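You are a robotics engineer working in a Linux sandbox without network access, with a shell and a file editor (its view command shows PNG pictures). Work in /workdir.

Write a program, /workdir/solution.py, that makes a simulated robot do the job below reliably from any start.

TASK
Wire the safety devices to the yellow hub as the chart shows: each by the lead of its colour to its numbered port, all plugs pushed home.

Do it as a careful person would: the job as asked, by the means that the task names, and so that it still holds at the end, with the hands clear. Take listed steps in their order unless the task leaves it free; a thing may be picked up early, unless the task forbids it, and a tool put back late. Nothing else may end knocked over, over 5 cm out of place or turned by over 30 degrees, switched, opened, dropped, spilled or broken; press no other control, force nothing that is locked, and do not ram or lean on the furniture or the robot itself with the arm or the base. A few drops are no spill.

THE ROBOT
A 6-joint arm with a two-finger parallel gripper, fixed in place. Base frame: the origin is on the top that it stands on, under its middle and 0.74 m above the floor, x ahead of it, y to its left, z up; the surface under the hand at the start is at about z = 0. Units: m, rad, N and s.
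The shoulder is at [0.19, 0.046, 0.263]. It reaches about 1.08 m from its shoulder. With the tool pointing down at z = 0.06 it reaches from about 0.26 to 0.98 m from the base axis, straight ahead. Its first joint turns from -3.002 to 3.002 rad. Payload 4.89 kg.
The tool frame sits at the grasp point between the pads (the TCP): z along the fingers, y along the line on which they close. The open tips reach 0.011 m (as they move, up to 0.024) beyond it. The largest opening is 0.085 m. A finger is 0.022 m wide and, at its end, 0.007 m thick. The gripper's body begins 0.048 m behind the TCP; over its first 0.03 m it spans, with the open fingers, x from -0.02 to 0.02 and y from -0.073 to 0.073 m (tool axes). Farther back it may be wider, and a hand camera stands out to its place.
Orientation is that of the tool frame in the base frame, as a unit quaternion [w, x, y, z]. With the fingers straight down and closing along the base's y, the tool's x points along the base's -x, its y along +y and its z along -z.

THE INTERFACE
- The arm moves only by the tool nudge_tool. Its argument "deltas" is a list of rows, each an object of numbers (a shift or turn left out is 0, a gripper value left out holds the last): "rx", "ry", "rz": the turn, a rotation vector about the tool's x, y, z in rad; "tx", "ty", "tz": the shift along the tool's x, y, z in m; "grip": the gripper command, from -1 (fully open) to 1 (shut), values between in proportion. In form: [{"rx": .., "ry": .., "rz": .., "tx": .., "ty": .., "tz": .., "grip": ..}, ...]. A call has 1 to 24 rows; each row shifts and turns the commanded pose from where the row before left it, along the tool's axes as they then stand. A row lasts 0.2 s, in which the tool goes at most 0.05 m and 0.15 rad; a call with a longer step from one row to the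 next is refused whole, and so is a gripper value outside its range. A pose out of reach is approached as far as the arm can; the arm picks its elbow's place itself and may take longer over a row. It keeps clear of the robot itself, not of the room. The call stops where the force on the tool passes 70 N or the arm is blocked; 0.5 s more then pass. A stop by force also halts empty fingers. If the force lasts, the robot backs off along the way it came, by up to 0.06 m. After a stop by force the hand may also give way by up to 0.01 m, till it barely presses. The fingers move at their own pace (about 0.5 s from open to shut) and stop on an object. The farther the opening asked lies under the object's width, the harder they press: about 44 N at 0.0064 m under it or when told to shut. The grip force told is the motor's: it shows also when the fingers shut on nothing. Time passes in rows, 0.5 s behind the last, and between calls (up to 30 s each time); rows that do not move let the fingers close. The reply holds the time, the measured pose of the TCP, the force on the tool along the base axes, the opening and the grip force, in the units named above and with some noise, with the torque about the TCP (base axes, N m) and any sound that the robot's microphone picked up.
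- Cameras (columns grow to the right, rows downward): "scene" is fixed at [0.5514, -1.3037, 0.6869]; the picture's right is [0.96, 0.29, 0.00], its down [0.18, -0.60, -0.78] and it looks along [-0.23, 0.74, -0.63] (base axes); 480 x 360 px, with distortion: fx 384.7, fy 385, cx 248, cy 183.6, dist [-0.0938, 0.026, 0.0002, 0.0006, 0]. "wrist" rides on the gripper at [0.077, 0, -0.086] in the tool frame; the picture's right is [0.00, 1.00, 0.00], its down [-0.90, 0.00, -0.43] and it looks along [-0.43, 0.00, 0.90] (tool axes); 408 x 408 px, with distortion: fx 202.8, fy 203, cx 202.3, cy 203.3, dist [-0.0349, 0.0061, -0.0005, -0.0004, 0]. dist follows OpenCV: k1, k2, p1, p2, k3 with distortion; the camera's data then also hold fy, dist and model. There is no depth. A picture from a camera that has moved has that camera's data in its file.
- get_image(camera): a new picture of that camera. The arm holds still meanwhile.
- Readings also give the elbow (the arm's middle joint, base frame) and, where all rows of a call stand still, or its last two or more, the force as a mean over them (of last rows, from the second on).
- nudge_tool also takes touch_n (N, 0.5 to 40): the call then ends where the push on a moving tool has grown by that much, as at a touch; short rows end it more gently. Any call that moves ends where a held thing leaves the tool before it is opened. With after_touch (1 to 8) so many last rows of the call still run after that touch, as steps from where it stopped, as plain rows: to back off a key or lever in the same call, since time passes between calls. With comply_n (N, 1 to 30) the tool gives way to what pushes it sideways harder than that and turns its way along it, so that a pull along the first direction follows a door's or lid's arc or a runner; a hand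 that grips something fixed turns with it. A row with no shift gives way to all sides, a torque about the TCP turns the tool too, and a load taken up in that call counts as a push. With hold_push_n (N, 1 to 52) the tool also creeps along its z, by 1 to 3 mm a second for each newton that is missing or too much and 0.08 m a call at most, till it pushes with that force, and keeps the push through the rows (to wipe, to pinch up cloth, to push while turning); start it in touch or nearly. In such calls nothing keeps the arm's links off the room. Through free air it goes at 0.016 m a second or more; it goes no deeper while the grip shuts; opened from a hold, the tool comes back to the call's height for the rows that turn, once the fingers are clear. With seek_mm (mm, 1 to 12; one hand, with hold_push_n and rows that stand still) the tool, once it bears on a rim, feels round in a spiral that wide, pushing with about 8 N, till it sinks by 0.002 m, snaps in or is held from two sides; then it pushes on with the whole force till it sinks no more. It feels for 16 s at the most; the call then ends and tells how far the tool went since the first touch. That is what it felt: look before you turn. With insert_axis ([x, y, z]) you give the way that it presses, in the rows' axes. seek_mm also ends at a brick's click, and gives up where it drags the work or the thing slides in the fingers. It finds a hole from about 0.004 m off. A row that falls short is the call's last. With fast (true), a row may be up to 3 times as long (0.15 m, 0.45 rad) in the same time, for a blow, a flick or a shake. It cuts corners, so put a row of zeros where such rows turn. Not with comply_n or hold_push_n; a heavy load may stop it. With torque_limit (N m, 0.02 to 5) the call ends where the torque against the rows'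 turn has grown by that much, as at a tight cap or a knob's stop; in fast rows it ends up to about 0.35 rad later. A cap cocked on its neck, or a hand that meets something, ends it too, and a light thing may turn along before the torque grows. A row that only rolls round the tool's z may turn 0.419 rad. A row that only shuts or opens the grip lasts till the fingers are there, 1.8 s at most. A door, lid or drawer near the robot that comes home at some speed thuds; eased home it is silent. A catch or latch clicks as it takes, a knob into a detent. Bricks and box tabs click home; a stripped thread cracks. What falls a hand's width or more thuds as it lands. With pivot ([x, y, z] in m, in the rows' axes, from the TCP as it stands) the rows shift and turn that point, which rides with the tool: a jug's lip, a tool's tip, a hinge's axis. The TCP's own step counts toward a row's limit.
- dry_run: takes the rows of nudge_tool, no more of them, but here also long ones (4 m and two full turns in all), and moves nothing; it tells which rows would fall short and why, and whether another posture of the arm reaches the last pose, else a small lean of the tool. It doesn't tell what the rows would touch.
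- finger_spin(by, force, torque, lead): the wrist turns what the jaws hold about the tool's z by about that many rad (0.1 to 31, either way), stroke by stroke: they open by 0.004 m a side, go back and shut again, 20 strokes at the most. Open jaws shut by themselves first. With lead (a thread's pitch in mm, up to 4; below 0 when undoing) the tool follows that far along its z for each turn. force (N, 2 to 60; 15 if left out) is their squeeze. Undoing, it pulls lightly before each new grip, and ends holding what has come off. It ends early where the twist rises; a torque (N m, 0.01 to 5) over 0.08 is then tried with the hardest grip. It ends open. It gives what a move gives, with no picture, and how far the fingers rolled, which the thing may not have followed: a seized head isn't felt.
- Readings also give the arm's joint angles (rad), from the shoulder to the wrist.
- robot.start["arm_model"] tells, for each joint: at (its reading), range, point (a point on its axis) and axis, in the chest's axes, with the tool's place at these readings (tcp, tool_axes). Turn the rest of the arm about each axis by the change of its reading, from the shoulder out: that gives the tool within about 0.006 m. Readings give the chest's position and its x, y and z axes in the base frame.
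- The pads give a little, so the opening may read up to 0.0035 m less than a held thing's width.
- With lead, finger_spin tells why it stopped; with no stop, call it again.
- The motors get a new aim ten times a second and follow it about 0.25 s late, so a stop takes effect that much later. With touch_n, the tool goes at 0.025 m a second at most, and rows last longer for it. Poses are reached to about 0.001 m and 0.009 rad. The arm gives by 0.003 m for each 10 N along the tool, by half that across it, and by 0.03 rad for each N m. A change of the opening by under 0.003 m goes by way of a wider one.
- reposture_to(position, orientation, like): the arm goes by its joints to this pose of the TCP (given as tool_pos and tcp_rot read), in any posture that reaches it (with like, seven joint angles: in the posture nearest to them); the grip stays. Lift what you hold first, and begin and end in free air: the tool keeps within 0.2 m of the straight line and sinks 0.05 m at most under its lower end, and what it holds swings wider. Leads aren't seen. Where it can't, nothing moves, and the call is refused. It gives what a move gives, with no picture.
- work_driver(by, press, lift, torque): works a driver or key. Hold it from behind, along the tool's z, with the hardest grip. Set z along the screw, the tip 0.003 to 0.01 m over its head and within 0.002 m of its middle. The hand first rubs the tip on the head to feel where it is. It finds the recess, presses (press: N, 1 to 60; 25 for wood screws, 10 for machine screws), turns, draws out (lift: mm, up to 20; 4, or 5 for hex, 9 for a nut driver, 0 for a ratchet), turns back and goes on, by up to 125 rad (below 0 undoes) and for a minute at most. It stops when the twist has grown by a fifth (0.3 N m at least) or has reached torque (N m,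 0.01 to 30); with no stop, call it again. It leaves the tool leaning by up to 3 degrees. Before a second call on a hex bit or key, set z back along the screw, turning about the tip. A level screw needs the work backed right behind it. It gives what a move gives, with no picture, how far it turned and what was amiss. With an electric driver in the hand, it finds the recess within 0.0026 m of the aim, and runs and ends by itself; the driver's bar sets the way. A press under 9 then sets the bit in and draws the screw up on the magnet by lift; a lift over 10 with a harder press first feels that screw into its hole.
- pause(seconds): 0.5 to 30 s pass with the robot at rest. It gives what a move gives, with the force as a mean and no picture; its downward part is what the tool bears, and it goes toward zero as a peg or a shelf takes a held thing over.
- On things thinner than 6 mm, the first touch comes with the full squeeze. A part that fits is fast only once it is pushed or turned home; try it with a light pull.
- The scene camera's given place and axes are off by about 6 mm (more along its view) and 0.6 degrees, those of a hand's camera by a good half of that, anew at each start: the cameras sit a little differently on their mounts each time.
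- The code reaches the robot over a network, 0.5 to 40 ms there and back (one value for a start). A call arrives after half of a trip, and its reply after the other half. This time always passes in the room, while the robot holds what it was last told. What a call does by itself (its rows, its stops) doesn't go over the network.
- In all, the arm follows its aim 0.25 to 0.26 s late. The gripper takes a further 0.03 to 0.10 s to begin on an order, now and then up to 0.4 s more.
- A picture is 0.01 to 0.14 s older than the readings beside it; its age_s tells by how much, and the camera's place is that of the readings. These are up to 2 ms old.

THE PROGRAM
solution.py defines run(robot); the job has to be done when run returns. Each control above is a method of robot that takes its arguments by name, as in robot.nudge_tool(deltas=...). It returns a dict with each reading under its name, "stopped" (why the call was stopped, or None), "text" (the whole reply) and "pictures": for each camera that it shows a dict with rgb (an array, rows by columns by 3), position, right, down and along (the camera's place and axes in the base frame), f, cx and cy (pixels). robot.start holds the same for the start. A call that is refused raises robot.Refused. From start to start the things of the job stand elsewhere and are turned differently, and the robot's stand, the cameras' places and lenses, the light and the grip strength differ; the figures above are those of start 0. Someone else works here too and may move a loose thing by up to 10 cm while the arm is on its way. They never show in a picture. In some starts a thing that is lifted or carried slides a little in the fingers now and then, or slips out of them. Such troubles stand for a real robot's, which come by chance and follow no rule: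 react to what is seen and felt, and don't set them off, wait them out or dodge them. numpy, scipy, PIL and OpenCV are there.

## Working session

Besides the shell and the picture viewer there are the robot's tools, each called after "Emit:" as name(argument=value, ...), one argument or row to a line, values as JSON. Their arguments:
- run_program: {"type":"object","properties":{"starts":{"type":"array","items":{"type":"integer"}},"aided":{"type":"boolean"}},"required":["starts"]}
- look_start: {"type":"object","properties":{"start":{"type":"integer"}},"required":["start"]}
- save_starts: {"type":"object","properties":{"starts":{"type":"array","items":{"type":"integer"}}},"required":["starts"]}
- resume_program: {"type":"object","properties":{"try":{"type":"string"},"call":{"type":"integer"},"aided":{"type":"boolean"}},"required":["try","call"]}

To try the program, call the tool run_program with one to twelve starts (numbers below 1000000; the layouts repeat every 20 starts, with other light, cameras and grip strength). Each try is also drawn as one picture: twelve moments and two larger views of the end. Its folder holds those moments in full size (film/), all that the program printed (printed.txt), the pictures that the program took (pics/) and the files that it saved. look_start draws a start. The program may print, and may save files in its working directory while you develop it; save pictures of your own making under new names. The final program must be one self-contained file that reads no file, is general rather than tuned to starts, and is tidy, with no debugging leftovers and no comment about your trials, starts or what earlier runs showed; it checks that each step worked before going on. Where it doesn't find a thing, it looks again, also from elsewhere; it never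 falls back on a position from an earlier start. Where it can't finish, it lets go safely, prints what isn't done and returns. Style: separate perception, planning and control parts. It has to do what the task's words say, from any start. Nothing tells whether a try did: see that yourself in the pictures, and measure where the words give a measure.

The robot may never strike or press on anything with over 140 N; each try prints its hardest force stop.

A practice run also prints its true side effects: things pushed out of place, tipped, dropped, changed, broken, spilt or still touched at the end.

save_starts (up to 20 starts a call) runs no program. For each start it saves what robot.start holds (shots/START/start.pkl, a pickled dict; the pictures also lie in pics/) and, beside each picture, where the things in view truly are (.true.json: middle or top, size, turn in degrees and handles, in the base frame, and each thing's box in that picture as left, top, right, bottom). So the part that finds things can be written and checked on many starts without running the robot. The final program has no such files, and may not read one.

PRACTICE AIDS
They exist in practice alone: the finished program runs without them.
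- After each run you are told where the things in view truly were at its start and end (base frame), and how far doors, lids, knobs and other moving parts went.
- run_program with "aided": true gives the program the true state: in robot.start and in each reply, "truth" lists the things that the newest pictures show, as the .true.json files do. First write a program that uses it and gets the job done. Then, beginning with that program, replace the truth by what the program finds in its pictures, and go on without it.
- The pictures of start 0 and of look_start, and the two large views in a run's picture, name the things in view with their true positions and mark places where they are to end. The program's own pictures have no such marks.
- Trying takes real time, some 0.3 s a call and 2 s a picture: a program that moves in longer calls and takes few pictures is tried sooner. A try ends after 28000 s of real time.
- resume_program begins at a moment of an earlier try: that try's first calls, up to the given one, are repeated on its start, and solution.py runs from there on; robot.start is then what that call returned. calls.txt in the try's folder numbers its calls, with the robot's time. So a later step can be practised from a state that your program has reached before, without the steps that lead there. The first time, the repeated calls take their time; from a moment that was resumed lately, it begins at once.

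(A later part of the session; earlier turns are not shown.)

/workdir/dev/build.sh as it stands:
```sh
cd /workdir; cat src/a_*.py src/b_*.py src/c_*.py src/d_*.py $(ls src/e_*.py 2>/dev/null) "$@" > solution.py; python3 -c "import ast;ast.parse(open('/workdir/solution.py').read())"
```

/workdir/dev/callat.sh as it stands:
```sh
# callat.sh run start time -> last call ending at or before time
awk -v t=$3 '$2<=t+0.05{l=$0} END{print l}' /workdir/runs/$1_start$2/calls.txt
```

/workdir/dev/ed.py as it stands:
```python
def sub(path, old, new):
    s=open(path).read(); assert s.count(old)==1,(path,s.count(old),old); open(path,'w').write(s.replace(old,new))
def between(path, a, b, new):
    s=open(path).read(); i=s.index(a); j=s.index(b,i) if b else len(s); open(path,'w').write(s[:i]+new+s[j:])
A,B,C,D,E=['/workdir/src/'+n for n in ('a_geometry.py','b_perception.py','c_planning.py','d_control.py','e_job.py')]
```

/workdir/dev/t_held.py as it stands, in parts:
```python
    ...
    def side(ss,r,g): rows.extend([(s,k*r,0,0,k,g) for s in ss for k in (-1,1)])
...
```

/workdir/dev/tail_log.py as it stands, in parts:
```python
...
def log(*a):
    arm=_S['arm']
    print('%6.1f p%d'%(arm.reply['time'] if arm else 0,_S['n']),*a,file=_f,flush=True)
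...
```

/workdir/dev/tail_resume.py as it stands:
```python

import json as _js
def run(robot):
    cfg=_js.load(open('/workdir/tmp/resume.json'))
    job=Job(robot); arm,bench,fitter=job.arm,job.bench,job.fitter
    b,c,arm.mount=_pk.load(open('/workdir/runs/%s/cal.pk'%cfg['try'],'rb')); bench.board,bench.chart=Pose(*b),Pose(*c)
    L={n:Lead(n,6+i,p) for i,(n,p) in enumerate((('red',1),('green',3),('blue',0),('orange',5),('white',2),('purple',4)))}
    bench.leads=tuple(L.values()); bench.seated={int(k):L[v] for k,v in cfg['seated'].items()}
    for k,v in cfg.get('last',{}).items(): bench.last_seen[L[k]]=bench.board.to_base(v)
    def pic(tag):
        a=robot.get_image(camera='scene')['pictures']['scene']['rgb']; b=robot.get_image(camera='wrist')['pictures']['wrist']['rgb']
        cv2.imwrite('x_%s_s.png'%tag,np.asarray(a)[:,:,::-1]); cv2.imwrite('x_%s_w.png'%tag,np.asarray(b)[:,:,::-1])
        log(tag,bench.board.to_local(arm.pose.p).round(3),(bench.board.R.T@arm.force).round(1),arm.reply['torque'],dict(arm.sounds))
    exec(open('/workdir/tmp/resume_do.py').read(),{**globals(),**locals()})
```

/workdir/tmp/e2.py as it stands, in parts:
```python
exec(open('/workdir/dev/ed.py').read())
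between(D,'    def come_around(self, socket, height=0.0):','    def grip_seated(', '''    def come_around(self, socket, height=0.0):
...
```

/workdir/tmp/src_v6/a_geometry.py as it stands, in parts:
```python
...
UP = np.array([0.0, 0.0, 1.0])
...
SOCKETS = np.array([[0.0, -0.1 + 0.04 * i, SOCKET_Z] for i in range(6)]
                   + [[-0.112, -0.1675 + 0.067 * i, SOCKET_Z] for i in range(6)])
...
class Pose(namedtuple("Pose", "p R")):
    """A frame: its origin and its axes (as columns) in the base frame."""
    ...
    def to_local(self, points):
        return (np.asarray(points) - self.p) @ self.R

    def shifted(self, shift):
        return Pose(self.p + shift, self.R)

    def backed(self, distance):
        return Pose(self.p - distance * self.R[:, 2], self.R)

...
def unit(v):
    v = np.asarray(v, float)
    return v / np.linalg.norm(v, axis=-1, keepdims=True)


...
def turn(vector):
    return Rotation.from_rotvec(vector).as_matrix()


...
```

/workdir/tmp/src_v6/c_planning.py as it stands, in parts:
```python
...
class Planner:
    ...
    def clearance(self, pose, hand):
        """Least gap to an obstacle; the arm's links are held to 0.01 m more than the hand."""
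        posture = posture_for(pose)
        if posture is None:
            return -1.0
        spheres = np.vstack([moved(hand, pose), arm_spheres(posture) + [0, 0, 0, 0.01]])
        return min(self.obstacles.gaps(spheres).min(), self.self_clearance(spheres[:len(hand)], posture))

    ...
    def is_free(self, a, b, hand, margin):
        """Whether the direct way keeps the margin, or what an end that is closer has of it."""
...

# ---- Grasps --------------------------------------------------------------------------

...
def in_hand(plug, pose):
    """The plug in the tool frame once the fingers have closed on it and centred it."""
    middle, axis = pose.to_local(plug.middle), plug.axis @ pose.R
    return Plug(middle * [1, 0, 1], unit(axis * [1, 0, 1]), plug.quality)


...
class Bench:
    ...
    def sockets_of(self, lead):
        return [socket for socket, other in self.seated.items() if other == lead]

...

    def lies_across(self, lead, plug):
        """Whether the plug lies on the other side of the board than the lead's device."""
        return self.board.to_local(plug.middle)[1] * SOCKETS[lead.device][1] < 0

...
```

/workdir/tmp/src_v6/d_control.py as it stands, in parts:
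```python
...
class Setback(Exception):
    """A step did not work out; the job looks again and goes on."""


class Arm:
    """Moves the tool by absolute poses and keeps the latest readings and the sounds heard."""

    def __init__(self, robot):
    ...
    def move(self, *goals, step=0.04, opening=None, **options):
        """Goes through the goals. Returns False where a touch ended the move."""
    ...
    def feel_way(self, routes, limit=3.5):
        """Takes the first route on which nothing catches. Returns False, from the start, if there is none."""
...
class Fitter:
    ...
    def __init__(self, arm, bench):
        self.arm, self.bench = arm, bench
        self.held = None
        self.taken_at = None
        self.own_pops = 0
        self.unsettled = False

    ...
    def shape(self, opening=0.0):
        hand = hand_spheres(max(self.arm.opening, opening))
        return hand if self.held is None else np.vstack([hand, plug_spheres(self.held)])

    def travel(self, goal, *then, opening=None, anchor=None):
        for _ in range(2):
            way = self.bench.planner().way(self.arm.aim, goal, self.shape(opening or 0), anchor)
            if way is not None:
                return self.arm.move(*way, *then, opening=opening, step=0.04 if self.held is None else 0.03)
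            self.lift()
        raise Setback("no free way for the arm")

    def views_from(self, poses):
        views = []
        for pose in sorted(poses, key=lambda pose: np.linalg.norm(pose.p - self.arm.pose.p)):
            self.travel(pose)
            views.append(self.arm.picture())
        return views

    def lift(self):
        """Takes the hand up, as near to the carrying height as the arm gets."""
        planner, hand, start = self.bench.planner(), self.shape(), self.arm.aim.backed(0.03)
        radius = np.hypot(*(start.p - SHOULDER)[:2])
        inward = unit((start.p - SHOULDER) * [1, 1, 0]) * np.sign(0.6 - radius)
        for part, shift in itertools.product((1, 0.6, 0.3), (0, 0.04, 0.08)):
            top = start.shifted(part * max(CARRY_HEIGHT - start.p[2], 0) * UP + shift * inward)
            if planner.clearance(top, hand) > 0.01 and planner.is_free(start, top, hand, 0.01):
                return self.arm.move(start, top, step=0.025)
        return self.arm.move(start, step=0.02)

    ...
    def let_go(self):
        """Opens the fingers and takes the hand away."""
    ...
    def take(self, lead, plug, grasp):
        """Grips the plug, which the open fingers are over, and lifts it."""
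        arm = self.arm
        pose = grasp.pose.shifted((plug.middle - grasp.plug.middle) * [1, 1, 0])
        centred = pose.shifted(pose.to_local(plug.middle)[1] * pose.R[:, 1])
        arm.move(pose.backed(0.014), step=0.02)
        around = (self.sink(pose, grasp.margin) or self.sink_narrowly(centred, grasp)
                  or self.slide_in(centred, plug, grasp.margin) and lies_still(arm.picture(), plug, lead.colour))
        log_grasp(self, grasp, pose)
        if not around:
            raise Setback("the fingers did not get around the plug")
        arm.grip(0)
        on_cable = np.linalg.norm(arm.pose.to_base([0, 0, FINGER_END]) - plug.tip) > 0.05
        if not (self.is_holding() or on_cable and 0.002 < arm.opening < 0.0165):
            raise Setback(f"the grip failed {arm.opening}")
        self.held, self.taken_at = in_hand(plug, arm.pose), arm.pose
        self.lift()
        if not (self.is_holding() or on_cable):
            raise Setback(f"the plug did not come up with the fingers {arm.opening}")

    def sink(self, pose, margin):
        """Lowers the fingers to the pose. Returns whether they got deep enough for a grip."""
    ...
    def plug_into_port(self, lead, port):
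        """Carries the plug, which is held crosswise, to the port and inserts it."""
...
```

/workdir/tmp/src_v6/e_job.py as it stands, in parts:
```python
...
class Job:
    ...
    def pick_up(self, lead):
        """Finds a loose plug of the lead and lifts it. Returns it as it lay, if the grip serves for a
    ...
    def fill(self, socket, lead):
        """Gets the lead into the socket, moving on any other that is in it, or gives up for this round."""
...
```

```bash
cd /workdir && sed -n 296,592p src/b_perception.py; grep -h ' seat ' runs/01[34]_*/log.txt runs/02[57]_*/log.txt | awk '{k=$4" "$6; q=$7; b=int(q*20)/20; c[k" "b]++} END{for(k in c) print k,c[k]}' | sort | awk '$3<0.75{if($1$2!=l){printf "\n%s %s:",$1,$2;l=$1$2} printf " %.2f×%d",$3,$4}'
```

```text
    return leads, min(device_margin, port_margin)


# ---- Plugs ---------------------------------------------------------------------------


class Plug(namedtuple("Plug", "middle axis quality")):
    """A plug: the point where it is gripped, the direction of its tip, and how well it was seen."""

    @property
    def tip(self):
        return self.middle + GRIP_POINT * self.axis

    @property
    def numbers(self):
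        return np.r_[self.middle, np.arctan2(self.axis[1], self.axis[0]), -np.arcsin(self.axis[2])]


def plug_axes(numbers):
    yaw, slope = numbers[..., 3], numbers[..., 4]
    return np.stack([np.cos(yaw) * np.cos(slope), np.sin(yaw) * np.cos(slope), -np.sin(slope)], -1)


# Probes are points on and around a plug as a camera sees it. A row holds (in mm) the distance from
# the tip, the offset across, the offset towards the camera and the offset to the rim that makes the
# outline; for edges, then the direction (along, across) out of the part.


def skin(stations, radius, angles=(0,)):
    return [[s, radius * np.sin(a), radius * np.cos(a), 0, 0, 0] for s in stations for a in angles]


def sides(stations, radius, which=(-1, 1)):
    return [[s, side * radius, 0, 0, 0, side] for s in stations for side in which]


def arc(station, radius, angles, way=1, outline=0):
    return [[station, radius * np.sin(a), (1 - abs(outline)) * radius * np.cos(a),
             outline * radius * np.cos(a), way, 0] for a in angles]


def probe_table(groups):
    """All probes of the named groups as one array, and each probe's group."""
    table = np.vstack(list(groups.values())) * [0.001, 0.001, 0.001, 0.001, 1, 1]
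    return table, np.repeat(list(groups), [len(rows) for rows in groups.values()])


PROBES, PROBE_GROUPS = probe_table({
    "body": skin((25, 29, 33, 37, 41), 7, (-0.65, 0, 0.65)),
    "tail": skin((48, 52), 4) + skin((58, 62), 2.5),
    "ring": skin((15, 19), 7, (-0.6, 0, 0.6)),
    "pin": skin((3, 7), 4.2, (-0.6, 0.6)),
    "flank": [row[:5] + [0] for row in sides((27, 33, 39), 10.5) + sides((52, 57), 7.5)],
    "ring edge": sides((14.5, 19.5), 7),
    "seam": arc(22, 7, (-0.7, -0.25, 0.25, 0.7), -1),
    "pin edge": sides((2.5, 6), 4.25) + arc(0, 4.25, (-0.4, 0.4), -1, 1),
    "pin root": arc(12, 7, (-0.3, 0.3)),
    "left edge": sides((24, 28.5, 33, 37.5, 42), 7, [-1]),
    "right edge": sides((24, 28.5, 33, 37.5, 42), 7, [1]),
    "left tail": sides([50], 4.1, [-1]) + sides([53.5], 3.65, [-1]) + arc(44, 7, [-1.05], 1, -1),
    "right tail": sides([50], 4.1, [1]) + sides([53.5], 3.65, [1]) + arc(44, 7, [1.05], 1, -1),
})

# The lines of an upright plug seen from above its tail, each with its weight: the places where
# there is no edge count against it.
FRONT = (-0.8, -0.4, 0, 0.4, 0.8)
LINES = {
    "seam": (1.5, arc(22, 7, FRONT)),
    "ring end": (1.0, arc(12, 7, FRONT)),
    "shoulder": (0.6, arc(41.5, 7, FRONT)),
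    "far shoulder": (0.8, arc(42, 7, (-2.3, -1.95, 1.95, 2.3))),
    "tail": (0.5, sides((50, 53), 3.9)),
    "tail end": (0.5, arc(54, 3.6, (-2.1, -0.7, 0, 0.7, 2.1))),
    "pin": (1.2, arc(0, 4.25, (-0.5, 0, 0.5)) + sides((2.5,), 4.25)),
    "plain body": (-1.5, sum((arc(station, 7, (-0.5, 0.5)) for station in (25.5, 29, 32.5, 36)), [])),
    "plain ring": (-0.4, arc(17, 7, (-0.5, 0.5))),
}


class PlugSight:
    """Scores plug poses of one colour against one view."""

    def __init__(self, view, colour):
        self.view, self.colour = view, colour
        self.tint = view.tint(colour)
        shade = np.log(view.rgb + 0.1)
        self.layers = np.dstack([shade, self.tint])
        self.blurred = cv2.GaussianBlur(self.layers, (0, 0), 1.0)

    def pixels(self, numbers, probes, slack):
        """The probes' pixels: edges just inside, and once more just outside."""
        axis, sight = plug_axes(numbers), numbers[:, :3] - self.view.eye.p
        across = unit(np.cross(axis, sight) + 1e-9)
        towards = np.cross(axis, across)
        facing = np.sum(unit(sight) * axis, 1, keepdims=True)
        frame = np.stack([-axis, across, towards, towards * np.sign(facing)], 1)
        points = (numbers[:, :3] + GRIP_POINT * axis)[:, None] + probes[:, :4] @ frame
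        step = slack * np.linalg.norm(sight, axis=1)[:, None, None] / self.view.focal[0]
        stretch = 1 / np.sqrt(np.maximum(1 - facing ** 2, 0.15))
        outward = step * (probes[:, 4:] @ np.stack([-axis * stretch, across], 1))
        edge = probes[:, 4:].any(1)
        return self.view.project(points - outward), self.view.project((points + outward)[:, edge]), edge

    def score(self, numbers, rough=False, with_pin=True):
        inner, outer, edge = self.pixels(numbers, PROBES, 2.2 if rough else 1.1)
        layers = self.blurred if rough else self.layers
        inside, outside = sample(layers, inner), sample(layers, outer)
        tint, light = inside[..., 3], inside[..., :3].mean(2)
        change = inside[:, edge] - outside
        contrast = np.linalg.norm(change[..., :3], axis=2)
        contrast = contrast / (contrast + 0.35)
        darker = -change[..., :3].mean(2)
        darker = darker / (np.abs(darker) + 0.25)

        def mean(values, group):
            groups = PROBE_GROUPS if values.shape[1] == len(PROBES) else PROBE_GROUPS[edge]
            return values[:, groups == group].mean(1)

        skin = light[:, PROBE_GROUPS == "body"].reshape(-1, 5, 3)
        cues = [(2.0, mean(tint, "body")), (0.6, mean(tint, "tail")),
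                (0.8, ramp(np.abs(np.diff(skin, axis=1)).mean((1, 2)), 0.25, 0.02))]
        if with_pin:
            cues += [(0.8, ramp(mean(light, "ring") - mean(light, "pin"), 0, 0.6) * (1 - mean(tint, "pin"))),
                     (0.6, mean(darker, "pin edge")), (0.5, mean(darker, "pin root"))]
        cues += [(weight, mean(contrast, group)) for weight, group in (
            (0.8, "left edge"), (0.8, "right edge"), (0.45, "left tail"), (0.45, "right tail"),
            (0.4, "ring edge"), (0.7, "seam"))]
        if self.colour == "white":
            cues += [(0.8 * with_pin, ramp(mean(light, "body") - mean(light, "pin"), 0.3, 1.0)),
                     (0.5, np.abs(mean(darker, "left edge"))), (0.5, np.abs(mean(darker, "right edge"))),
                     (0.7, ramp(np.abs(mean(light, "body") - mean(light, "tail")), 0.5, 0.1))]
        else:
            cues += [(1.2, 1 - mean(tint, "flank")), (0.6, 1 - mean(tint, "ring")),
                     (0.7, mean(change[..., 3], "seam"))]
        weights, values = map(np.array, zip(*cues))
        return np.exp(weights @ np.log(np.maximum(values, 0) + 0.06) / weights.sum())

    def line_score(self, numbers, without=()):
        """How well a plug's lines lie on the picture's edges, whatever the shade."""
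        lines = {name: rows for name, (_, rows) in LINES.items() if name not in without}
        probes, groups = probe_table(lines)
        inner, outer, _ = self.pixels(numbers, probes, 1.1)
        contrast = np.linalg.norm((sample(self.layers, inner) - sample(self.layers, outer))[..., :3], axis=2)
        contrast = contrast / (contrast + 0.22)
        return sum(LINES[name][0] * contrast[:, groups == name].mean(1) for name in lines)

    def sees(self, point):
        return self.view.is_open(self.view.project(point))

    def seeds(self, width, allowed):
        """Pixels that may be a plug's body or pin, each with its distance from the tip."""
        def blob(image, size):
            return cv2.GaussianBlur(image, (0, 0), 0.3 * size) - cv2.GaussianBlur(image, (0, 0), size)

        light = self.layers[..., :3].mean(2)
        near_tint = ramp(cv2.GaussianBlur(self.tint, (0, 0), 1.5 * width), 0, 0.1)
        maps = [(GRIP_POINT, blob(self.tint, width) * (self.tint > 0.5), 0.15),
                (0.006, blob(-light, 0.6 * width) * near_tint, 0.15)]
        if self.colour == "white":
            maps.append((GRIP_POINT, blob(light, width) * self.tint, 0.05))
        for station, image, least in maps:
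            peaks = (image == cv2.dilate(image, np.ones((7, 7)))) & (image > least)
            pixels = np.argwhere(peaks)[:, ::-1].astype(float)
            pixels = pixels[self.view.is_open(pixels)] if len(pixels) else pixels
            pixels = [pixel for pixel in pixels if allowed(pixel)]
            for pixel in sorted(pixels, key=lambda p: -image[int(p[1]), int(p[0])])[:25]:
                yield pixel, station


def ground_under(board, points):
    """Height of the bench, or of the part of the board, under each point."""
    u, v, _ = np.moveaxis(board.to_local(points), -1, 0)
    plate = (u > -0.177) & (u < 0.045) & (np.abs(v) < 0.2)
    hub = (u > -0.015) & (u < 0.033) & (np.abs(v) < 0.122)
    devices = (u > -0.175) & (u < -0.083) & (np.abs(v) < 0.192)
    controls = (u > -0.175) & (u < -0.133) & (np.abs(v) < 0.192)
    return board.p[2] + np.select([controls, hub | devices, plate], [0.075, SOCKET_Z, 0.008], 0)


def joint_score(sights, board, numbers, rough=False):
    """Mean score over the views, less a penalty for sinking into what the plug lies on."""
    axis = plug_axes(numbers)
    spine = numbers[:, None, :3] + np.array([0.03, 0.018, 0, -0.011])[:, None] * axis[:, None]
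    radii = np.array([0.004, 0.007, 0.007, 0.007]) * np.cos(numbers[:, 4:5])
    sunk = np.clip(ground_under(board, spine) + radii - spine[..., 2] - 0.001, 0, 0.008).max(1)
    return np.mean([sight.score(numbers, rough) for sight in sights], 0) - 30 * sunk


def refine_plug(sights, board, numbers):
    """The best fit near a guess. A plug that may as well lie flat is taken to lie flat."""
    sights = [sight for sight in sights if sight.sees(numbers[:3])]
    if not sights:
        return Plug(numbers[:3], plug_axes(numbers), 0.0)

    def score(trials):
        return joint_score(sights, board, trials)

    steps = np.array([0.002, 0.002, 0.003, 0.1, 0.12])
    numbers, _ = climb(lambda trials: joint_score(sights, board, trials, True), numbers, steps, 4, 120)
    numbers, quality = climb(score, numbers, 0.5 * steps, 8, 120)
    lying = ground_under(board, numbers[:3]) + PLUG_RADIUS
    if abs(numbers[2] - lying) < 0.008 and abs(numbers[4]) < 0.25:
        start = sights[-1].view.at_height(sights[-1].view.project(numbers[:3]), lying)
        flat, flat_quality = climb(score, np.r_[start, numbers[3], 0], [1e-3, 1e-3, 1e-7, 0.04, 1e-7], 6, 80)
        if flat_quality > quality - 0.012:
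            numbers, quality = flat, flat_quality
    return Plug(numbers[:3], plug_axes(numbers), quality * (1 if len(sights) > 1 else 0.9))


def find_plugs(views, board, chart, colour, least=0.6):
    """The plugs of this colour that lie in view, best seen first."""
    sights = [PlugSight(view, colour) for view in views]
    shapes = grid([0.006, 0.013, 0.022, 0.032, 0.044, 0.056], rad(np.arange(0, 360, 15)), [0.0, 0.45, 0.9])
    shapes = np.vstack([shapes[shapes[:, 0] + 0.02 > 0.03 * np.sin(shapes[:, 2])],
                        grid([0.02, 0.035, 0.05, 0.065], rad(np.arange(0, 360, 45)), [1.25])])
    guesses = []
    for sight in sights[:2]:
        view = sight.view

        def on_bench(pixel):
            spot = view.at_height(pixel, board.p[2] + 0.02)
            (u, v, _), (x, _, before) = board.to_local(spot), chart.to_local(spot)
            behind_chart = abs(x) < CHART_WIDTH / 2 and before < 0
            return -0.45 < u < BENCH_EDGE + 0.03 and abs(v) < 0.63 and not behind_chart

        width = 2 * PLUG_RADIUS * view.focal[0] / (1.1 * (view.eye.p[2] - board.p[2]))
        for pixel, station in sight.seeds(width, on_bench):
            numbers = np.c_[view.at_height(pixel, board.p[2] + shapes[:, :1]), shapes[:, 1:]]
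            numbers[:, :3] -= (GRIP_POINT - station) * plug_axes(numbers)
            seeing = [other for other in sights if other is sight or other.sees(numbers[0, :3])]
            scores = joint_score(seeing, board, numbers, True)
            guesses += [(scores[i], numbers[i]) for i in np.argsort(-scores)[:2]]
    tried, plugs = [], []
    for score, numbers in sorted(guesses, key=lambda guess: -guess[0]):
        tip = numbers[:3] + GRIP_POINT * plug_axes(numbers)
        if score < 0.6 * least or len(tried) >= 8:
            break
        if all(np.linalg.norm(tip - other) > 0.008 for other in tried):
            tried.append(tip)
            plugs.append(refine_plug(sights, board, numbers))
    found = []
    for plug in sorted(plugs, key=lambda plug: -plug.quality):
        if plug.quality > least and all(np.linalg.norm(plug.middle - other.middle) > 0.012
                                        and all(np.linalg.norm(np.subtract(*view.project([other.middle, plug.middle]))) > 5 for view in views)
                                        for other in found):
            found.append(plug)
    return found


def upright_numbers(middles):
    return np.c_[middles, np.tile([0, np.pi / 2], (len(middles), 1))]


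def fit_seated(views, place, colour):
    """How well the views show a plug upright in a socket, and how far it stands above home."""
    heights = np.arange(-0.002, 0.0125, 0.0005)
    offsets = grid(heights, (-0.0007, 0, 0.0007), (-0.0007, 0, 0.0007))[:, ::-1]
    numbers = upright_numbers(place + (GRIP_POINT - PIN_LENGTH) * UP + offsets)
    sights = [PlugSight(view, colour) for view in views]
    looks = np.array([sight.score(numbers, with_pin=False).reshape(len(heights), -1).max(1) for sight in sights])
    lines = np.array([sight.line_score(numbers, ["pin"]).reshape(len(heights), -1).max(1) for sight in sights])
    clearest = looks[np.argsort(-looks.max(1))[:2]].mean(0)
    return clearest.max(), min(heights[np.argmax(clearest)], heights[np.argmax(lines.mean(0))])


def has_turned(view, tool, held, colour):
    """Whether a plug held crosswise and upright has turned between the fingers."""
    shifts = np.arange(-0.007, 0.0071, 0.001)
    trials = grid(shifts, (-0.0005, 0.0005), shifts, rad(np.arange(-45, 46, 3)))
    axis, towards = tool.R @ held.axis, np.arctan2(tool.R[1, 2], tool.R[0, 2])
    slope = np.arctan2(-axis[2], axis @ heading(towards))
    numbers = np.c_[tool.to_base(held.middle + trials[:, :3]), np.full(len(trials), towards), slope + trials[:, 3]]
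    scores = PlugSight(view, colour).line_score(numbers) - 0.1 * np.sum(trials[:, :3] ** 2, 1) / 0.004 ** 2
    return scores.max() - scores[np.abs(trials[:, 3]) < rad(10)].max() > 0.3


def lies_still(view, plug, colour):
    """Whether the plug between the open fingers has stayed in its place along its axis."""
    along, across, swing = grid(np.arange(-0.03, 0.0101, 0.001), np.arange(-0.003, 0.0031, 0.001), (-0.08, 0, 0.08)).T
    numbers = np.tile(plug.numbers, (len(along), 1))
    numbers[:, :3] += np.outer(along, plug.axis) + np.outer(across, heading(plug.numbers[3] + np.pi / 2))
    numbers[:, 3] += swing
    scores = PlugSight(view, colour).score(numbers)
    log("still", along[np.argmax(scores)], scores.max())
    return scores.max() > 0.55 and abs(along[np.argmax(scores)]) < 0.0045


def clutter(views, board, points):
    """How far each point is taken up by a lead: all views must show one there."""
    shares = [np.full(points.shape[:-1], np.nan)]
    for view in views:
        pixels = view.project(points)
        share = sample(view.leads, pixels)
        on_bench = np.abs(board.to_local(points)[..., 1]) > 0.21
        share = np.where(on_bench, share.max(-1), share[..., 0])
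        shares.append(np.where(view.is_open(pixels), share, np.nan))
    return np.nan_to_num(np.fmin.reduce(shares))

blue True: 0.25×1 0.60×3 0.65×21 0.70×14
green True: 0.20×1 0.30×2 0.65×4 0.70×4
orange True: 0.25×1 0.40×1 0.60×4 0.65×6 0.70×14
purple True: 0.50×9 0.55×4 0.60×12 0.65×24 0.70×53
red False: 0.50×1
red True: 0.20×1 0.70×2
white True: 0.30×1 0.45×1 0.50×1 0.55×1 0.60×1 0.65×4 0.70×26
```

```bash
cd /workdir && cat > dev/pops.py <<'EOF'
import sys,glob,re
runs=[d for r in sys.argv[1].split(',') for d in sorted(glob.glob(f'/workdir/runs/{r}_*'))]
for d in runs:
    L=open(d+'/log.txt').read().splitlines()
    for i,l in enumerate(L):
        m=re.search(r'seat (\w+) (\d+) True (0\.\d+)',l)
        if m and float(m[3])<0.59 and (m[1]!='purple'):
            j=max([k for k in range(i) if 'pop' in L[k]] or [0]); s=max(k for k in range(j+1) if '==' in L[k] or k==0)
            prev=[x for x in L[s:j] if not re.search('ease|firm|see |hov |as much',x)][-2:]
            print(d[-11:],l.split()[0],m[0],'| step',L[s].split('==')[-1],'| pop',L[j].split()[0],'|',' ; '.join(re.sub(' +',' ',x)[:42] for x in prev))
EOF
python3 dev/pops.py 013,014,025,027; sh dev/callat.sh 027 49 752.8; awk '$2>526 && $2<545' runs/027_start49/calls.txt
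```

```text
013_start17 491.5 seat white 2 True 0.33 | step  white [2] | pop 464.6 |  457.3 p81 * [2.4, 3.6, 7.5] ;  457.3 p81 pushed NO [ 8. -7.4 -0.5] [-1.7
/013_start8 816.6 seat white 10 True 0.45 | step  orange [9] | pop 782.3 |  780.4 p133 caught 1 [ 7.9 -0.9 -8.5] [-0. ;  781.3 p133 * [11.0, -0.8, -19.1]
014_start17 676.2 seat white 2 True 0.58 | step  green [3] | pop 570.0 |  558.6 p94 pushed OK [ 1.6 -0.8 -13.2] [ 0 ;  560.3 p94 * [-4.9, 1.2, 27.5]
/014_start5 583.0 seat orange 9 True 0.43 | step  purple [11] | pop 562.8 |  560.3 p86 SETBACK the arm was stopped in  ;  561.4 p86 * heard: pop [-2.7, -8.9, -15.2
/014_start5 583.0 seat orange 5 True 0.28 | step  purple [11] | pop 562.8 |  560.3 p86 SETBACK the arm was stopped in  ;  561.4 p86 * heard: pop [-2.7, -8.9, -15.2
/014_start5 1152.4 seat green 7 True 0.33 | step  orange [] | pop 1128.4 | 1076.3 p168 == orange [] ; 1121.1 p179 grasp 0.6 s75 r6 m6.0 w29 off 
/014_start5 1541.2 seat red 1 True 0.24 | step  green [3] | pop 1534.5 | 1527.3 p277 caught 2 [-1.1 -2.9 1.5] [-0.0 ; 1529.6 p277 forced
/014_start5 1795.9 seat blue 8 True 0.25 | step  green [7] | pop 1780.7 | 1779.1 p323 * [-31.6, -5.3, -17.9] ; 1779.1 p323 SETBACK the arm fell short of 
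025_start23 1019.6 seat green 7 True 0.32 | step  white [] | pop 1006.7 | 1004.1 p176 SETBACK the arm was stopped in ; 1005.2 p176 * heard: pop [-14.2, 5.6, -9.9
025_start23 1019.6 seat green 3 True 0.23 | step  white [] | pop 1006.7 | 1004.1 p176 SETBACK the arm was stopped in ; 1005.2 p176 * heard: pop [-14.2, 5.6, -9.9
027_start49 808.3 seat white 10 True 0.5 | step  blue [8] | pop 792.0 |  779.4 p133 touched [-0.0002 -0.0011 0.000 ;  780.3 p133 grasp 1.2 s65 r-0 m8.0 w29 off
423 752.8 s nudge_tool
289 526.9 s nudge_tool
290 528.4 s nudge_tool
291 530.9 s nudge_tool
292 537.7 s nudge_tool
293 542.2 s nudge_tool
294 543.4 s nudge_tool
295 543.4 s get_image
296 544.7 s nudge_tool
297 544.8 s get_image
```

```bash
cd /workdir && cat > tmp/e3.py <<'EOF'
exec(open('/workdir/dev/ed.py').read())
sub(D,'''    """A step did not work out; the job looks again and goes on."""
''','''    """A step did not work out; the job looks again and goes on."""


class Snagged(Setback):
    """The lead in the hand is caught in another."""
''')
sub(D,'''        self.taken_at = None
''','''        self.taken_at = None
        self.pull_limit = None
''')
sub(D,'''    def travel(self, goal, *then, opening=None, anchor=None):''','''    def go(self, *route, **options):
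        """Follows the route; by feel where the lead in the hand may run through the loop of another."""
        if self.held is None or self.pull_limit is None:
            self.arm.move(*route, **options)
        elif not self.arm.feel_way([route], self.pull_limit):
            raise Snagged("the lead is caught in another")

    def travel(self, goal, *then, opening=None, anchor=None):''')
sub(D,'''                return self.arm.move(*way, *then, opening''','''                log("way", *[self.bench.board.to_local(w.p).round(2) for w in way]) if self.held is not None else 0
                return self.go(*way, *then, opening''')
sub(D,'return self.arm.move(start, top, step=0.025)','return self.go(start, top, step=0.025)')
sub(D,'return self.arm.move(start, step=0.02)','return self.go(start, step=0.02)')
sub(C,'''    def lies_across(self, lead, plug):''','''    def lies_among_loops(self, plug):
        """Whether the plug lies behind the hub, and a finished lead stands in a loop nearby."""
        u, v, _ = self.board.to_local(plug.middle)
        return u < 0.035 and abs(v) < 0.2 and any(
            len(self.sockets_of(lead)) == 2 and np.abs(SOCKETS[self.sockets_of(lead), 1] - v).min() < 0.12
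            for lead in self.leads)

    def lies_across(self, lead, plug):''')
EOF
python3 tmp/e3.py
cat > tmp/resume.json <<'EOF'
{"try":"027_start49","seated":{"10":"white","2":"white","9":"orange","11":"purple","5":"orange","4":"purple","6":"red","8":"blue","7":"green","3":"green"},"last":{"blue":[-0.049,0.016,0],"red":[-0.048,-0.274,0]},"lead":"blue"}
EOF
cat > tmp/resume_do.py <<'EOF'
lead=L['blue']
fitter.pull_limit=4.5
pic('0')
plug=job.pick_up(lead)
pic('1')
_fw=arm.feel_way
def fw(routes,limit=3.5):
    passed=[arm.aim]
    for pose in routes[0]:
        if not arm.move(pose,step=0.015,touch_n=limit):
            pic('2'); arm.move(*passed[::-1],step=0.02); return False
        passed.append(pose)
    return True
arm.feel_way=fw
try: fitter.plug_into_port(lead,0); fitter.let_go()
except Setback as e: log(e)
pic('3')
EOF
sh dev/build.sh dev/tail_log.py dev/tail_resume.py
```

```text
(no output)
```

Emit:
resume_program(
  try="027_start49",
  call=423,
)

```text
start 49: the program ran to its end; ended at 799 s after 34 calls; force stops 0; side effects: sb blue lead b is still touched; sb white lead is still touched; picture: runs/028_start49/film.png
truly, at the start (base frame, m): red lead middle [0.821, -0.619, 0.003]; red plug middle [0.859, -0.505, 0.007], turned 172.0 degrees; red plug middle [0.817, -0.499, 0.007], turned 172.0 degrees; green lead middle [0.285, -0.122, 0.003]; green plug middle [0.364, -0.028, 0.007], turned 165.0 degrees; green plug middle [0.324, -0.017, 0.007], turned 165.0 degrees; blue lead middle [0.727, -0.523, 0.005]; blue plug middle [0.806, -0.432, 0.007], turned 150.0 degrees; blue plug middle [0.77, -0.41, 0.007], turned 150.0 degrees; orange lead middle [0.177, 0.183, 0.003]; orange plug middle [0.296, 0.198, 0.007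], turned 107.0 degrees; orange plug middle [0.284, 0.238, 0.007], turned 107.0 degrees; white lead middle [0.748, -0.439, 0.003]; white plug middle [0.824, -0.346, 0.007], turned 151.0 degrees; white plug middle [0.788, -0.326, 0.007], turned 151.0 degrees; purple lead middle [0.348, 0.06, 0.003]
truly, at the end (base frame, m): red lead middle [0.605, -0.426, 0.054]; red plug middle [0.731, -0.38, 0.007], turned 119.0 degrees; red plug middle [0.607, -0.351, 0.055], turned 133.0 degrees; green lead middle [0.503, -0.221, 0.118]; green plug middle [0.552, -0.14, 0.055], turned 135.0 degrees; green plug middle [0.559, -0.304, 0.055], turned 46.0 degrees; blue lead middle [0.465, -0.276, 0.14]; blue plug middle [0.511, -0.256, 0.055], turned 136.0 degrees; blue plug middle [0.527, -0.172, 0.113], turned 162.0 degrees; orange lead middle [0.451, -0.141, 0.152]; orange plug middle [0.496, -0.083, 0.055], turned 46.0 degrees; orange plug middle [0.465, -0.209, 0.055], turned 134.0 degrees; white lead middle [0.532, -0.182, 0.108]; white plug middle [0.417, -0.162, 0.055], turned 92.0 degrees; white plug middle [0.581, -0.168, 0.055], turned 133.0 degrees; purple lead middle [0.446, -0.093, 0.148]
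```

```bash
cd /workdir && cut -c1-170 runs/028_start49/log.txt; cat dev/xshow.py; python3 dev/xshow.py - 150,20,400,230
```

```text
 752.8 p0 0 [-0.064 -0.101  0.204] [ 0.5 -0.5  0.4] [0.03, 0.0, -0.03] {}
 755.6 p2 see blue  | -48 16 27 y3 s24 q0.68 
 761.7 p4 see blue  | -50 17 27 y5 s18 q0.69 
 768.1 p6 see blue  | -49 17 27 y6 s25 q0.80 
 773.8 p8 see blue  | -48 17 27 y4 s26 q0.65 
 778.9 p9 hov blue  | -48 16 26 y2 s26 q0.69 last 0.78
 782.0 p9 touched [0.     0.     0.0007] [-2.  -0.7  4. ]
 783.0 p9 grasp 1.2 s65 r-0 m8.0 w29 off [-0.2 -0.4  1.6] [-1.2  0.6  3. ]
 793.4 p9 1 [-0.047  0.018  0.13 ] [ 0.9 -0.9 -1.8] [-0.03, -0.07, -0.01] {}
 793.4 p9 way [-0.05  0.02  0.22] [ 0.07 -0.1   0.22] [ 0.07 -0.1   0.13]
 797.1 p9    * stopped in row 6: the force on the tool changed by as much as was asked; the com [-1.5, 0.1, -3.1]
 797.1 p9 2 [-0.048  0.019  0.196] [-1.   1.1 -3.1] [-0.03, 0.01, -0.01] {}
 798.7 p9 the lead is caught in another
 798.7 p9 3 [-0.047  0.016  0.131] [ 0.4 -0.3 -0.5] [0.0, -0.01, 0.02] {}
import sys,glob,cv2,numpy as np
d=sorted(glob.glob('/workdir/runs/*'))[-1] if len(sys.argv)<2 or sys.argv[1]=='-' else '/workdir/runs/'+sys.argv[1]
box=list(map(int,sys.argv[2].split(','))) if len(sys.argv)>2 else [0,0,480,360]
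ims=[]
for f in sorted(glob.glob(d+'/x_*_s.png')):
    s=cv2.imread(f)[box[1]:box[3],box[0]:box[2]]; w=cv2.imread(f.replace('_s.png','_w.png'))
    s=cv2.resize(s,(408,408),interpolation=cv2.INTER_CUBIC); cv2.putText(s,f.split('x_')[-1][:-6],(4,16),0,0.6,(0,255,255),2); ims.append(np.vstack([s,w]))
cv2.imwrite('/workdir/tmp/show.png',np.hstack(ims))
```

View /workdir/tmp/show.png

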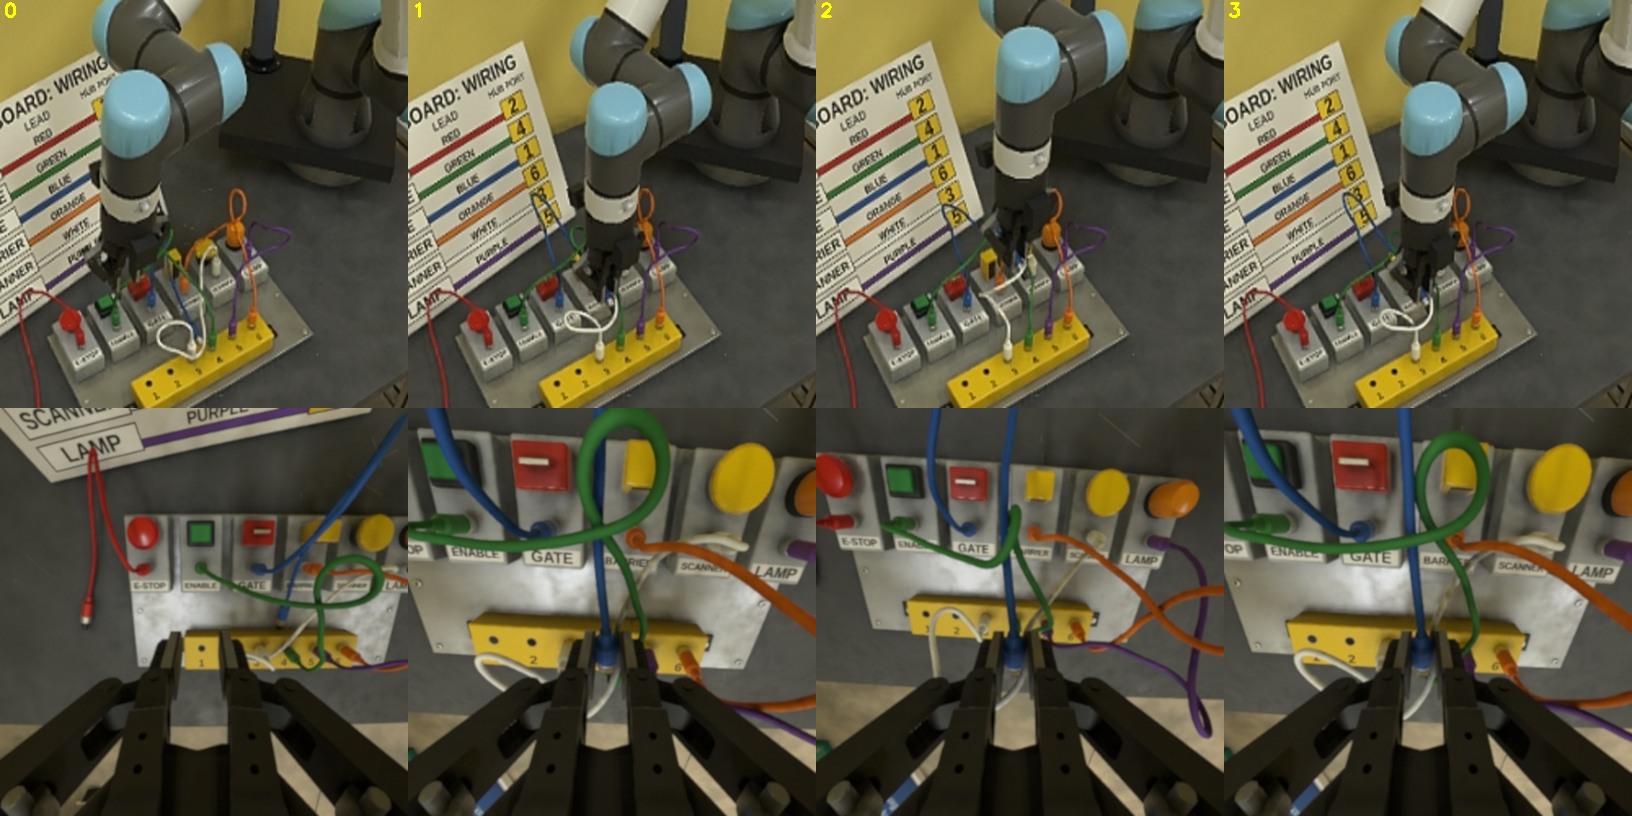

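```bash
cd /workdir && cat > tmp/e4.py <<'EOF'
exec(open('/workdir/dev/ed.py').read())
sub(D,'self.pull_limit = None','self.wary = False')
between(D,'    def go(self, *route','    def views_from(','''    def travel(self, goal, *then, opening=None, anchor=None):
        if self.held is not None and self.wary:
            return self.travel_by_feel(goal, then, anchor)
        for _ in range(2):
            way = self.bench.planner().way(self.arm.aim, goal, self.shape(opening or 0), anchor)
            if way is not None:
                return self.arm.move(*way, *then, opening=opening, step=0.04 if self.held is None else 0.03)
            self.lift()
        raise Setback("no free way for the arm")

    def travel_by_feel(self, goal, then, anchor):
        """Carries a plug out from among the loops of other leads without tearing at them."""
        planner, hand = self.bench.planner(), self.shape()
        ways = [(start, planner.way(start, goal, hand, anchor)) for start in dodges(planner, hand, self.arm.aim, self.held)]
        routes = [[start, *way, *then] for start, way in ways if way is not None]
        for route in routes: log("way", *[self.bench.board.to_local(w.p).round(2) for w in route])
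        if not any(self.arm.feel_way(routes, limit) for limit in (4, 7.5)):
            raise Snagged("the lead is caught in another")

''')
sub(D,'return self.go(start, top, step=0.025)','return self.arm.move(start, top, step=0.025)')
sub(D,'return self.go(start, step=0.02)','return self.arm.move(start, step=0.02)')
sub(D,'''        self.held, self.taken_at = in_hand(plug, arm.pose), arm.pose
        self.lift()
''','''        self.held, self.taken_at = in_hand(plug, arm.pose), arm.pose
        self.wary = self.bench.lies_among_loops(plug)
        if self.wary and not arm.feel_way([[arm.aim.backed(0.03), arm.aim.backed(0.03).shifted(0.06 * UP)]], 7.5):
            raise Snagged("the lead is caught in another")
        self.lift()
''')
sub(C,'''# ---- Grasps ---''','''def dodges(planner, hand, start, held):
    """Poses to go on from when a loop may hang on the held plug or on the hand: first the start itself,
    then with the plug drawn back and its tip lowered, then to the front and to either side."""
    drawn = start.shifted(-0.05 * unit(start.R @ held.axis * [1, 1, 0.01]))
    poses = [Pose(drawn.p, drawn.R @ turn([0, -np.sign(held.axis[0]) * dip, 0])) for dip in (0.6, 0)]
    poses += [start.shifted(planner.board.R @ shift) for shift in ([0.13, 0, 0], [0.03, 0.08, 0], [0.03, -0.08, 0])]
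    return [start] + [pose for pose in poses if planner.clearance(pose, hand) > 0.005 and planner.is_free(start, pose, hand, 0.005)]


# ---- Grasps ---''')
EOF
python3 tmp/e4.py
cat > tmp/resume_do.py <<'EOF'
lead=L['blue']
plug=job.pick_up(lead)
log(fitter.wary,fitter.held,[ (d.R@fitter.held.axis).round(2) for d in dodges(bench.planner(),fitter.shape(),arm.aim,fitter.held)])
pic('1')
try: fitter.plug_into_port(lead,0); fitter.let_go()
except Setback as e: log(e)
pic('3')
EOF
sh dev/build.sh dev/tail_log.py dev/tail_resume.py
```

```text
(no output)
```

Emit:
resume_program(
  try="027_start49",
  call=423,
)

```text
start 49: the program crashed; ended at 781 s after 23 calls; force stops 0; side effects: sb green lead is still touched; sb white lead is still touched; sb purple lead is still touched; picture: runs/029_start49/film.png
truly, at the start (base frame, m): red lead middle [0.821, -0.619, 0.003]; red plug middle [0.859, -0.505, 0.007], turned 172.0 degrees; red plug middle [0.817, -0.499, 0.007], turned 172.0 degrees; green lead middle [0.285, -0.122, 0.003]; green plug middle [0.364, -0.028, 0.007], turned 165.0 degrees; green plug middle [0.324, -0.017, 0.007], turned 165.0 degrees; blue lead middle [0.727, -0.523, 0.005]; blue plug middle [0.806, -0.432, 0.007], turned 150.0 degrees; blue plug middle [0.77, -0.41, 0.007], turned 150.0 degrees; orange lead middle [0.177, 0.183, 0.003]; orange plug middle [0.296, 0.198, 0.007], turned 107.0 degrees; orange plug middle [0.284, 0.238, 0.007], turned 107.0 degrees; white lead middle [0.748, -0.439, 0.003]; white plug middle [0.824, -0.346, 0.007], turned 151.0 degrees; white plug middle [0.788, -0.326, 0.007], turned 151.0 degrees; purple lead middle [0.348, 0.06, 0.003]
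truly, at the end (base frame, m): red lead middle [0.605, -0.426, 0.054]; red plug middle [0.731, -0.38, 0.007], turned 119.0 degrees; red plug middle [0.607, -0.351, 0.055], turned 133.0 degrees; green lead middle [0.508, -0.217, 0.087]; green plug middle [0.552, -0.139, 0.055], turned 134.0 degrees; green plug middle [0.559, -0.305, 0.055], turned 46.0 degrees; blue lead middle [0.455, -0.257, 0.108]; blue plug middle [0.512, -0.256, 0.055], turned 136.0 degrees; blue plug middle [0.525, -0.173, 0.024], turned 171.0 degrees; orange lead middle [0.45, -0.141, 0.151]; orange plug middle [0.496, -0.083, 0.055], turned 46.0 degrees; orange plug middle [0.465, -0.209, 0.055], turned 134.0 degrees; white lead middle [0.518, -0.172, 0.063]; white plug middle [0.418, -0.163, 0.055], turned 90.0 degrees; white plug middle [0.578, -0.168, 0.055], turned 133.0 degrees; purple lead middle [0.446, -0.09, 0.147]
Traceback (most recent call last):
  File "solution.py", line 2090, in run
    exec(open('/workdir/tmp/resume_do.py').read(),{**globals(),**locals()})
    ~~~~^^^^^^^^^^^^^^^^^^^^^^^^^^^^^^^^^^^^^^^^^^^^^^^^^^^^^^^^^^^^^^^^^^^
  File "<string>", line 2, in <module>
  File "solution.py", line 1851, in pick_up
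    fitter.take(lead, plug, grasp)
    ~~~~~~~~~~~^^^^^^^^^^^^^^^^^^^
  File "solution.py", line 1466, in take
    raise Setback("the fingers did not get around the plug")
<run_path>.Setback: the fingers did not get around the plug
```

```bash
cd /workdir && cut -c1-270 runs/029_start49/log.txt | tail -n +6;  python3 dev/xshow.py - 150,20,400,230
```

```text
 776.6 p9    *  [5.2, 0.4, 10.7]
 777.8 p9    * stopped in row 3: the force on the tool changed by as much as was asked; the com [2.6, -0.7, 7.3]
 777.8 p9 touched [-0.0001  0.0009  0.0181] [ 2.6 -0.7  7.3]
 777.8 p9 narrow
 778.7 p9    *  [5.1, -1.1, 7.9]
 779.8 p9    *  [4.4, -0.6, 9.1]
 780.9 p9    * stopped in row 3: the force on the tool changed by as much as was asked; the com [3.0, -0.6, 7.6]
 780.9 p9 touched [-0.0004 -0.0003  0.0192] [ 3.  -0.6  7.6]
 780.9 p9 no slide
 780.9 p9 no slide
 780.9 p9 grasp 1.2 s75 r-0 m8.0 w29 off [-0.4 -0.3 19.2] [ 3.  -0.6  7.6]Traceback (most recent call last):
  File "/workdir/dev/xshow.py", line 8, in <module>
    cv2.imwrite('/workdir/tmp/show.png',np.hstack(ims))
                                        ~~~~~~~~~^^^^^
    return _nx.concatenate(arrs, 1, dtype=dtype, casting=casting)
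           ~~~~~~~~~~~~~~~^^^^^^^^^^^^^^^^^^^^^^^^^^^^^^^^^^^^^^^
ValueError: need at least one array to concatenate
```

```bash
cd /workdir && cat > tmp/resume_do.py <<'EOF'
lead=L['blue']
job.fill(0,lead)
pic('3')
log(bench.seated.keys())
EOF
sh dev/build.sh dev/tail_log.py dev/tail_resume.py
```

```text
(no output)
```

Emit:
resume_program(
  try="027_start49",
  call=423,
)

```text
start 49: the program ran to its end; ended at 999 s after 120 calls; force stops 0; side effects: none; picture: runs/030_start49/film.png
truly, at the start (base frame, m): red lead middle [0.821, -0.619, 0.003]; red plug middle [0.859, -0.505, 0.007], turned 172.0 degrees; red plug middle [0.817, -0.499, 0.007], turned 172.0 degrees; green lead middle [0.285, -0.122, 0.003]; green plug middle [0.364, -0.028, 0.007], turned 165.0 degrees; green plug middle [0.324, -0.017, 0.007], turned 165.0 degrees; blue lead middle [0.727, -0.523, 0.005]; blue plug middle [0.806, -0.432, 0.007], turned 150.0 degrees; blue plug middle [0.77, -0.41, 0.007], turned 150.0 degrees; orange lead middle [0.177, 0.183, 0.003]; orange plug middle [0.296, 0.198, 0.007], turned 107.0 degrees; orange plug middle [0.284, 0.238, 0.007], turned 107.0 degrees; white lead middle [0.748, -0.439, 0.003]; white plug middle [0.824, -0.346, 0.007], turned 151.0 degrees; white plug middle [0.788, -0.326, 0.007], turned 151.0 degrees; purple lead middle [0.348, 0.06, 0.003]
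truly, at the end (base frame, m): red lead middle [0.605, -0.426, 0.054]; red plug middle [0.731, -0.38, 0.007], turned 119.0 degrees; red plug middle [0.607, -0.351, 0.055], turned 133.0 degrees; green lead middle [0.501, -0.226, 0.11]; green plug middle [0.553, -0.14, 0.055], turned 135.0 degrees; green plug middle [0.559, -0.304, 0.055], turned 46.0 degrees; blue lead middle [0.53, -0.209, 0.11]; blue plug middle [0.512, -0.257, 0.055], turned 136.0 degrees; blue plug middle [0.638, -0.224, 0.055], turned 135.0 degrees; orange lead middle [0.59, -0.019, 0.034]; orange plug middle [0.6, -0.08, 0.008], turned -49.0 degrees; orange plug middle [0.538, -0.134, 0.047], turned -77.0 degrees; white lead middle [0.538, -0.179, 0.073]; white plug middle [0.417, -0.162, 0.055], turned 91.0 degrees; white plug middle [0.581, -0.168, 0.055], turned 133.0 degrees; purple lead middle [0.447, -0.096, 0.149]
```

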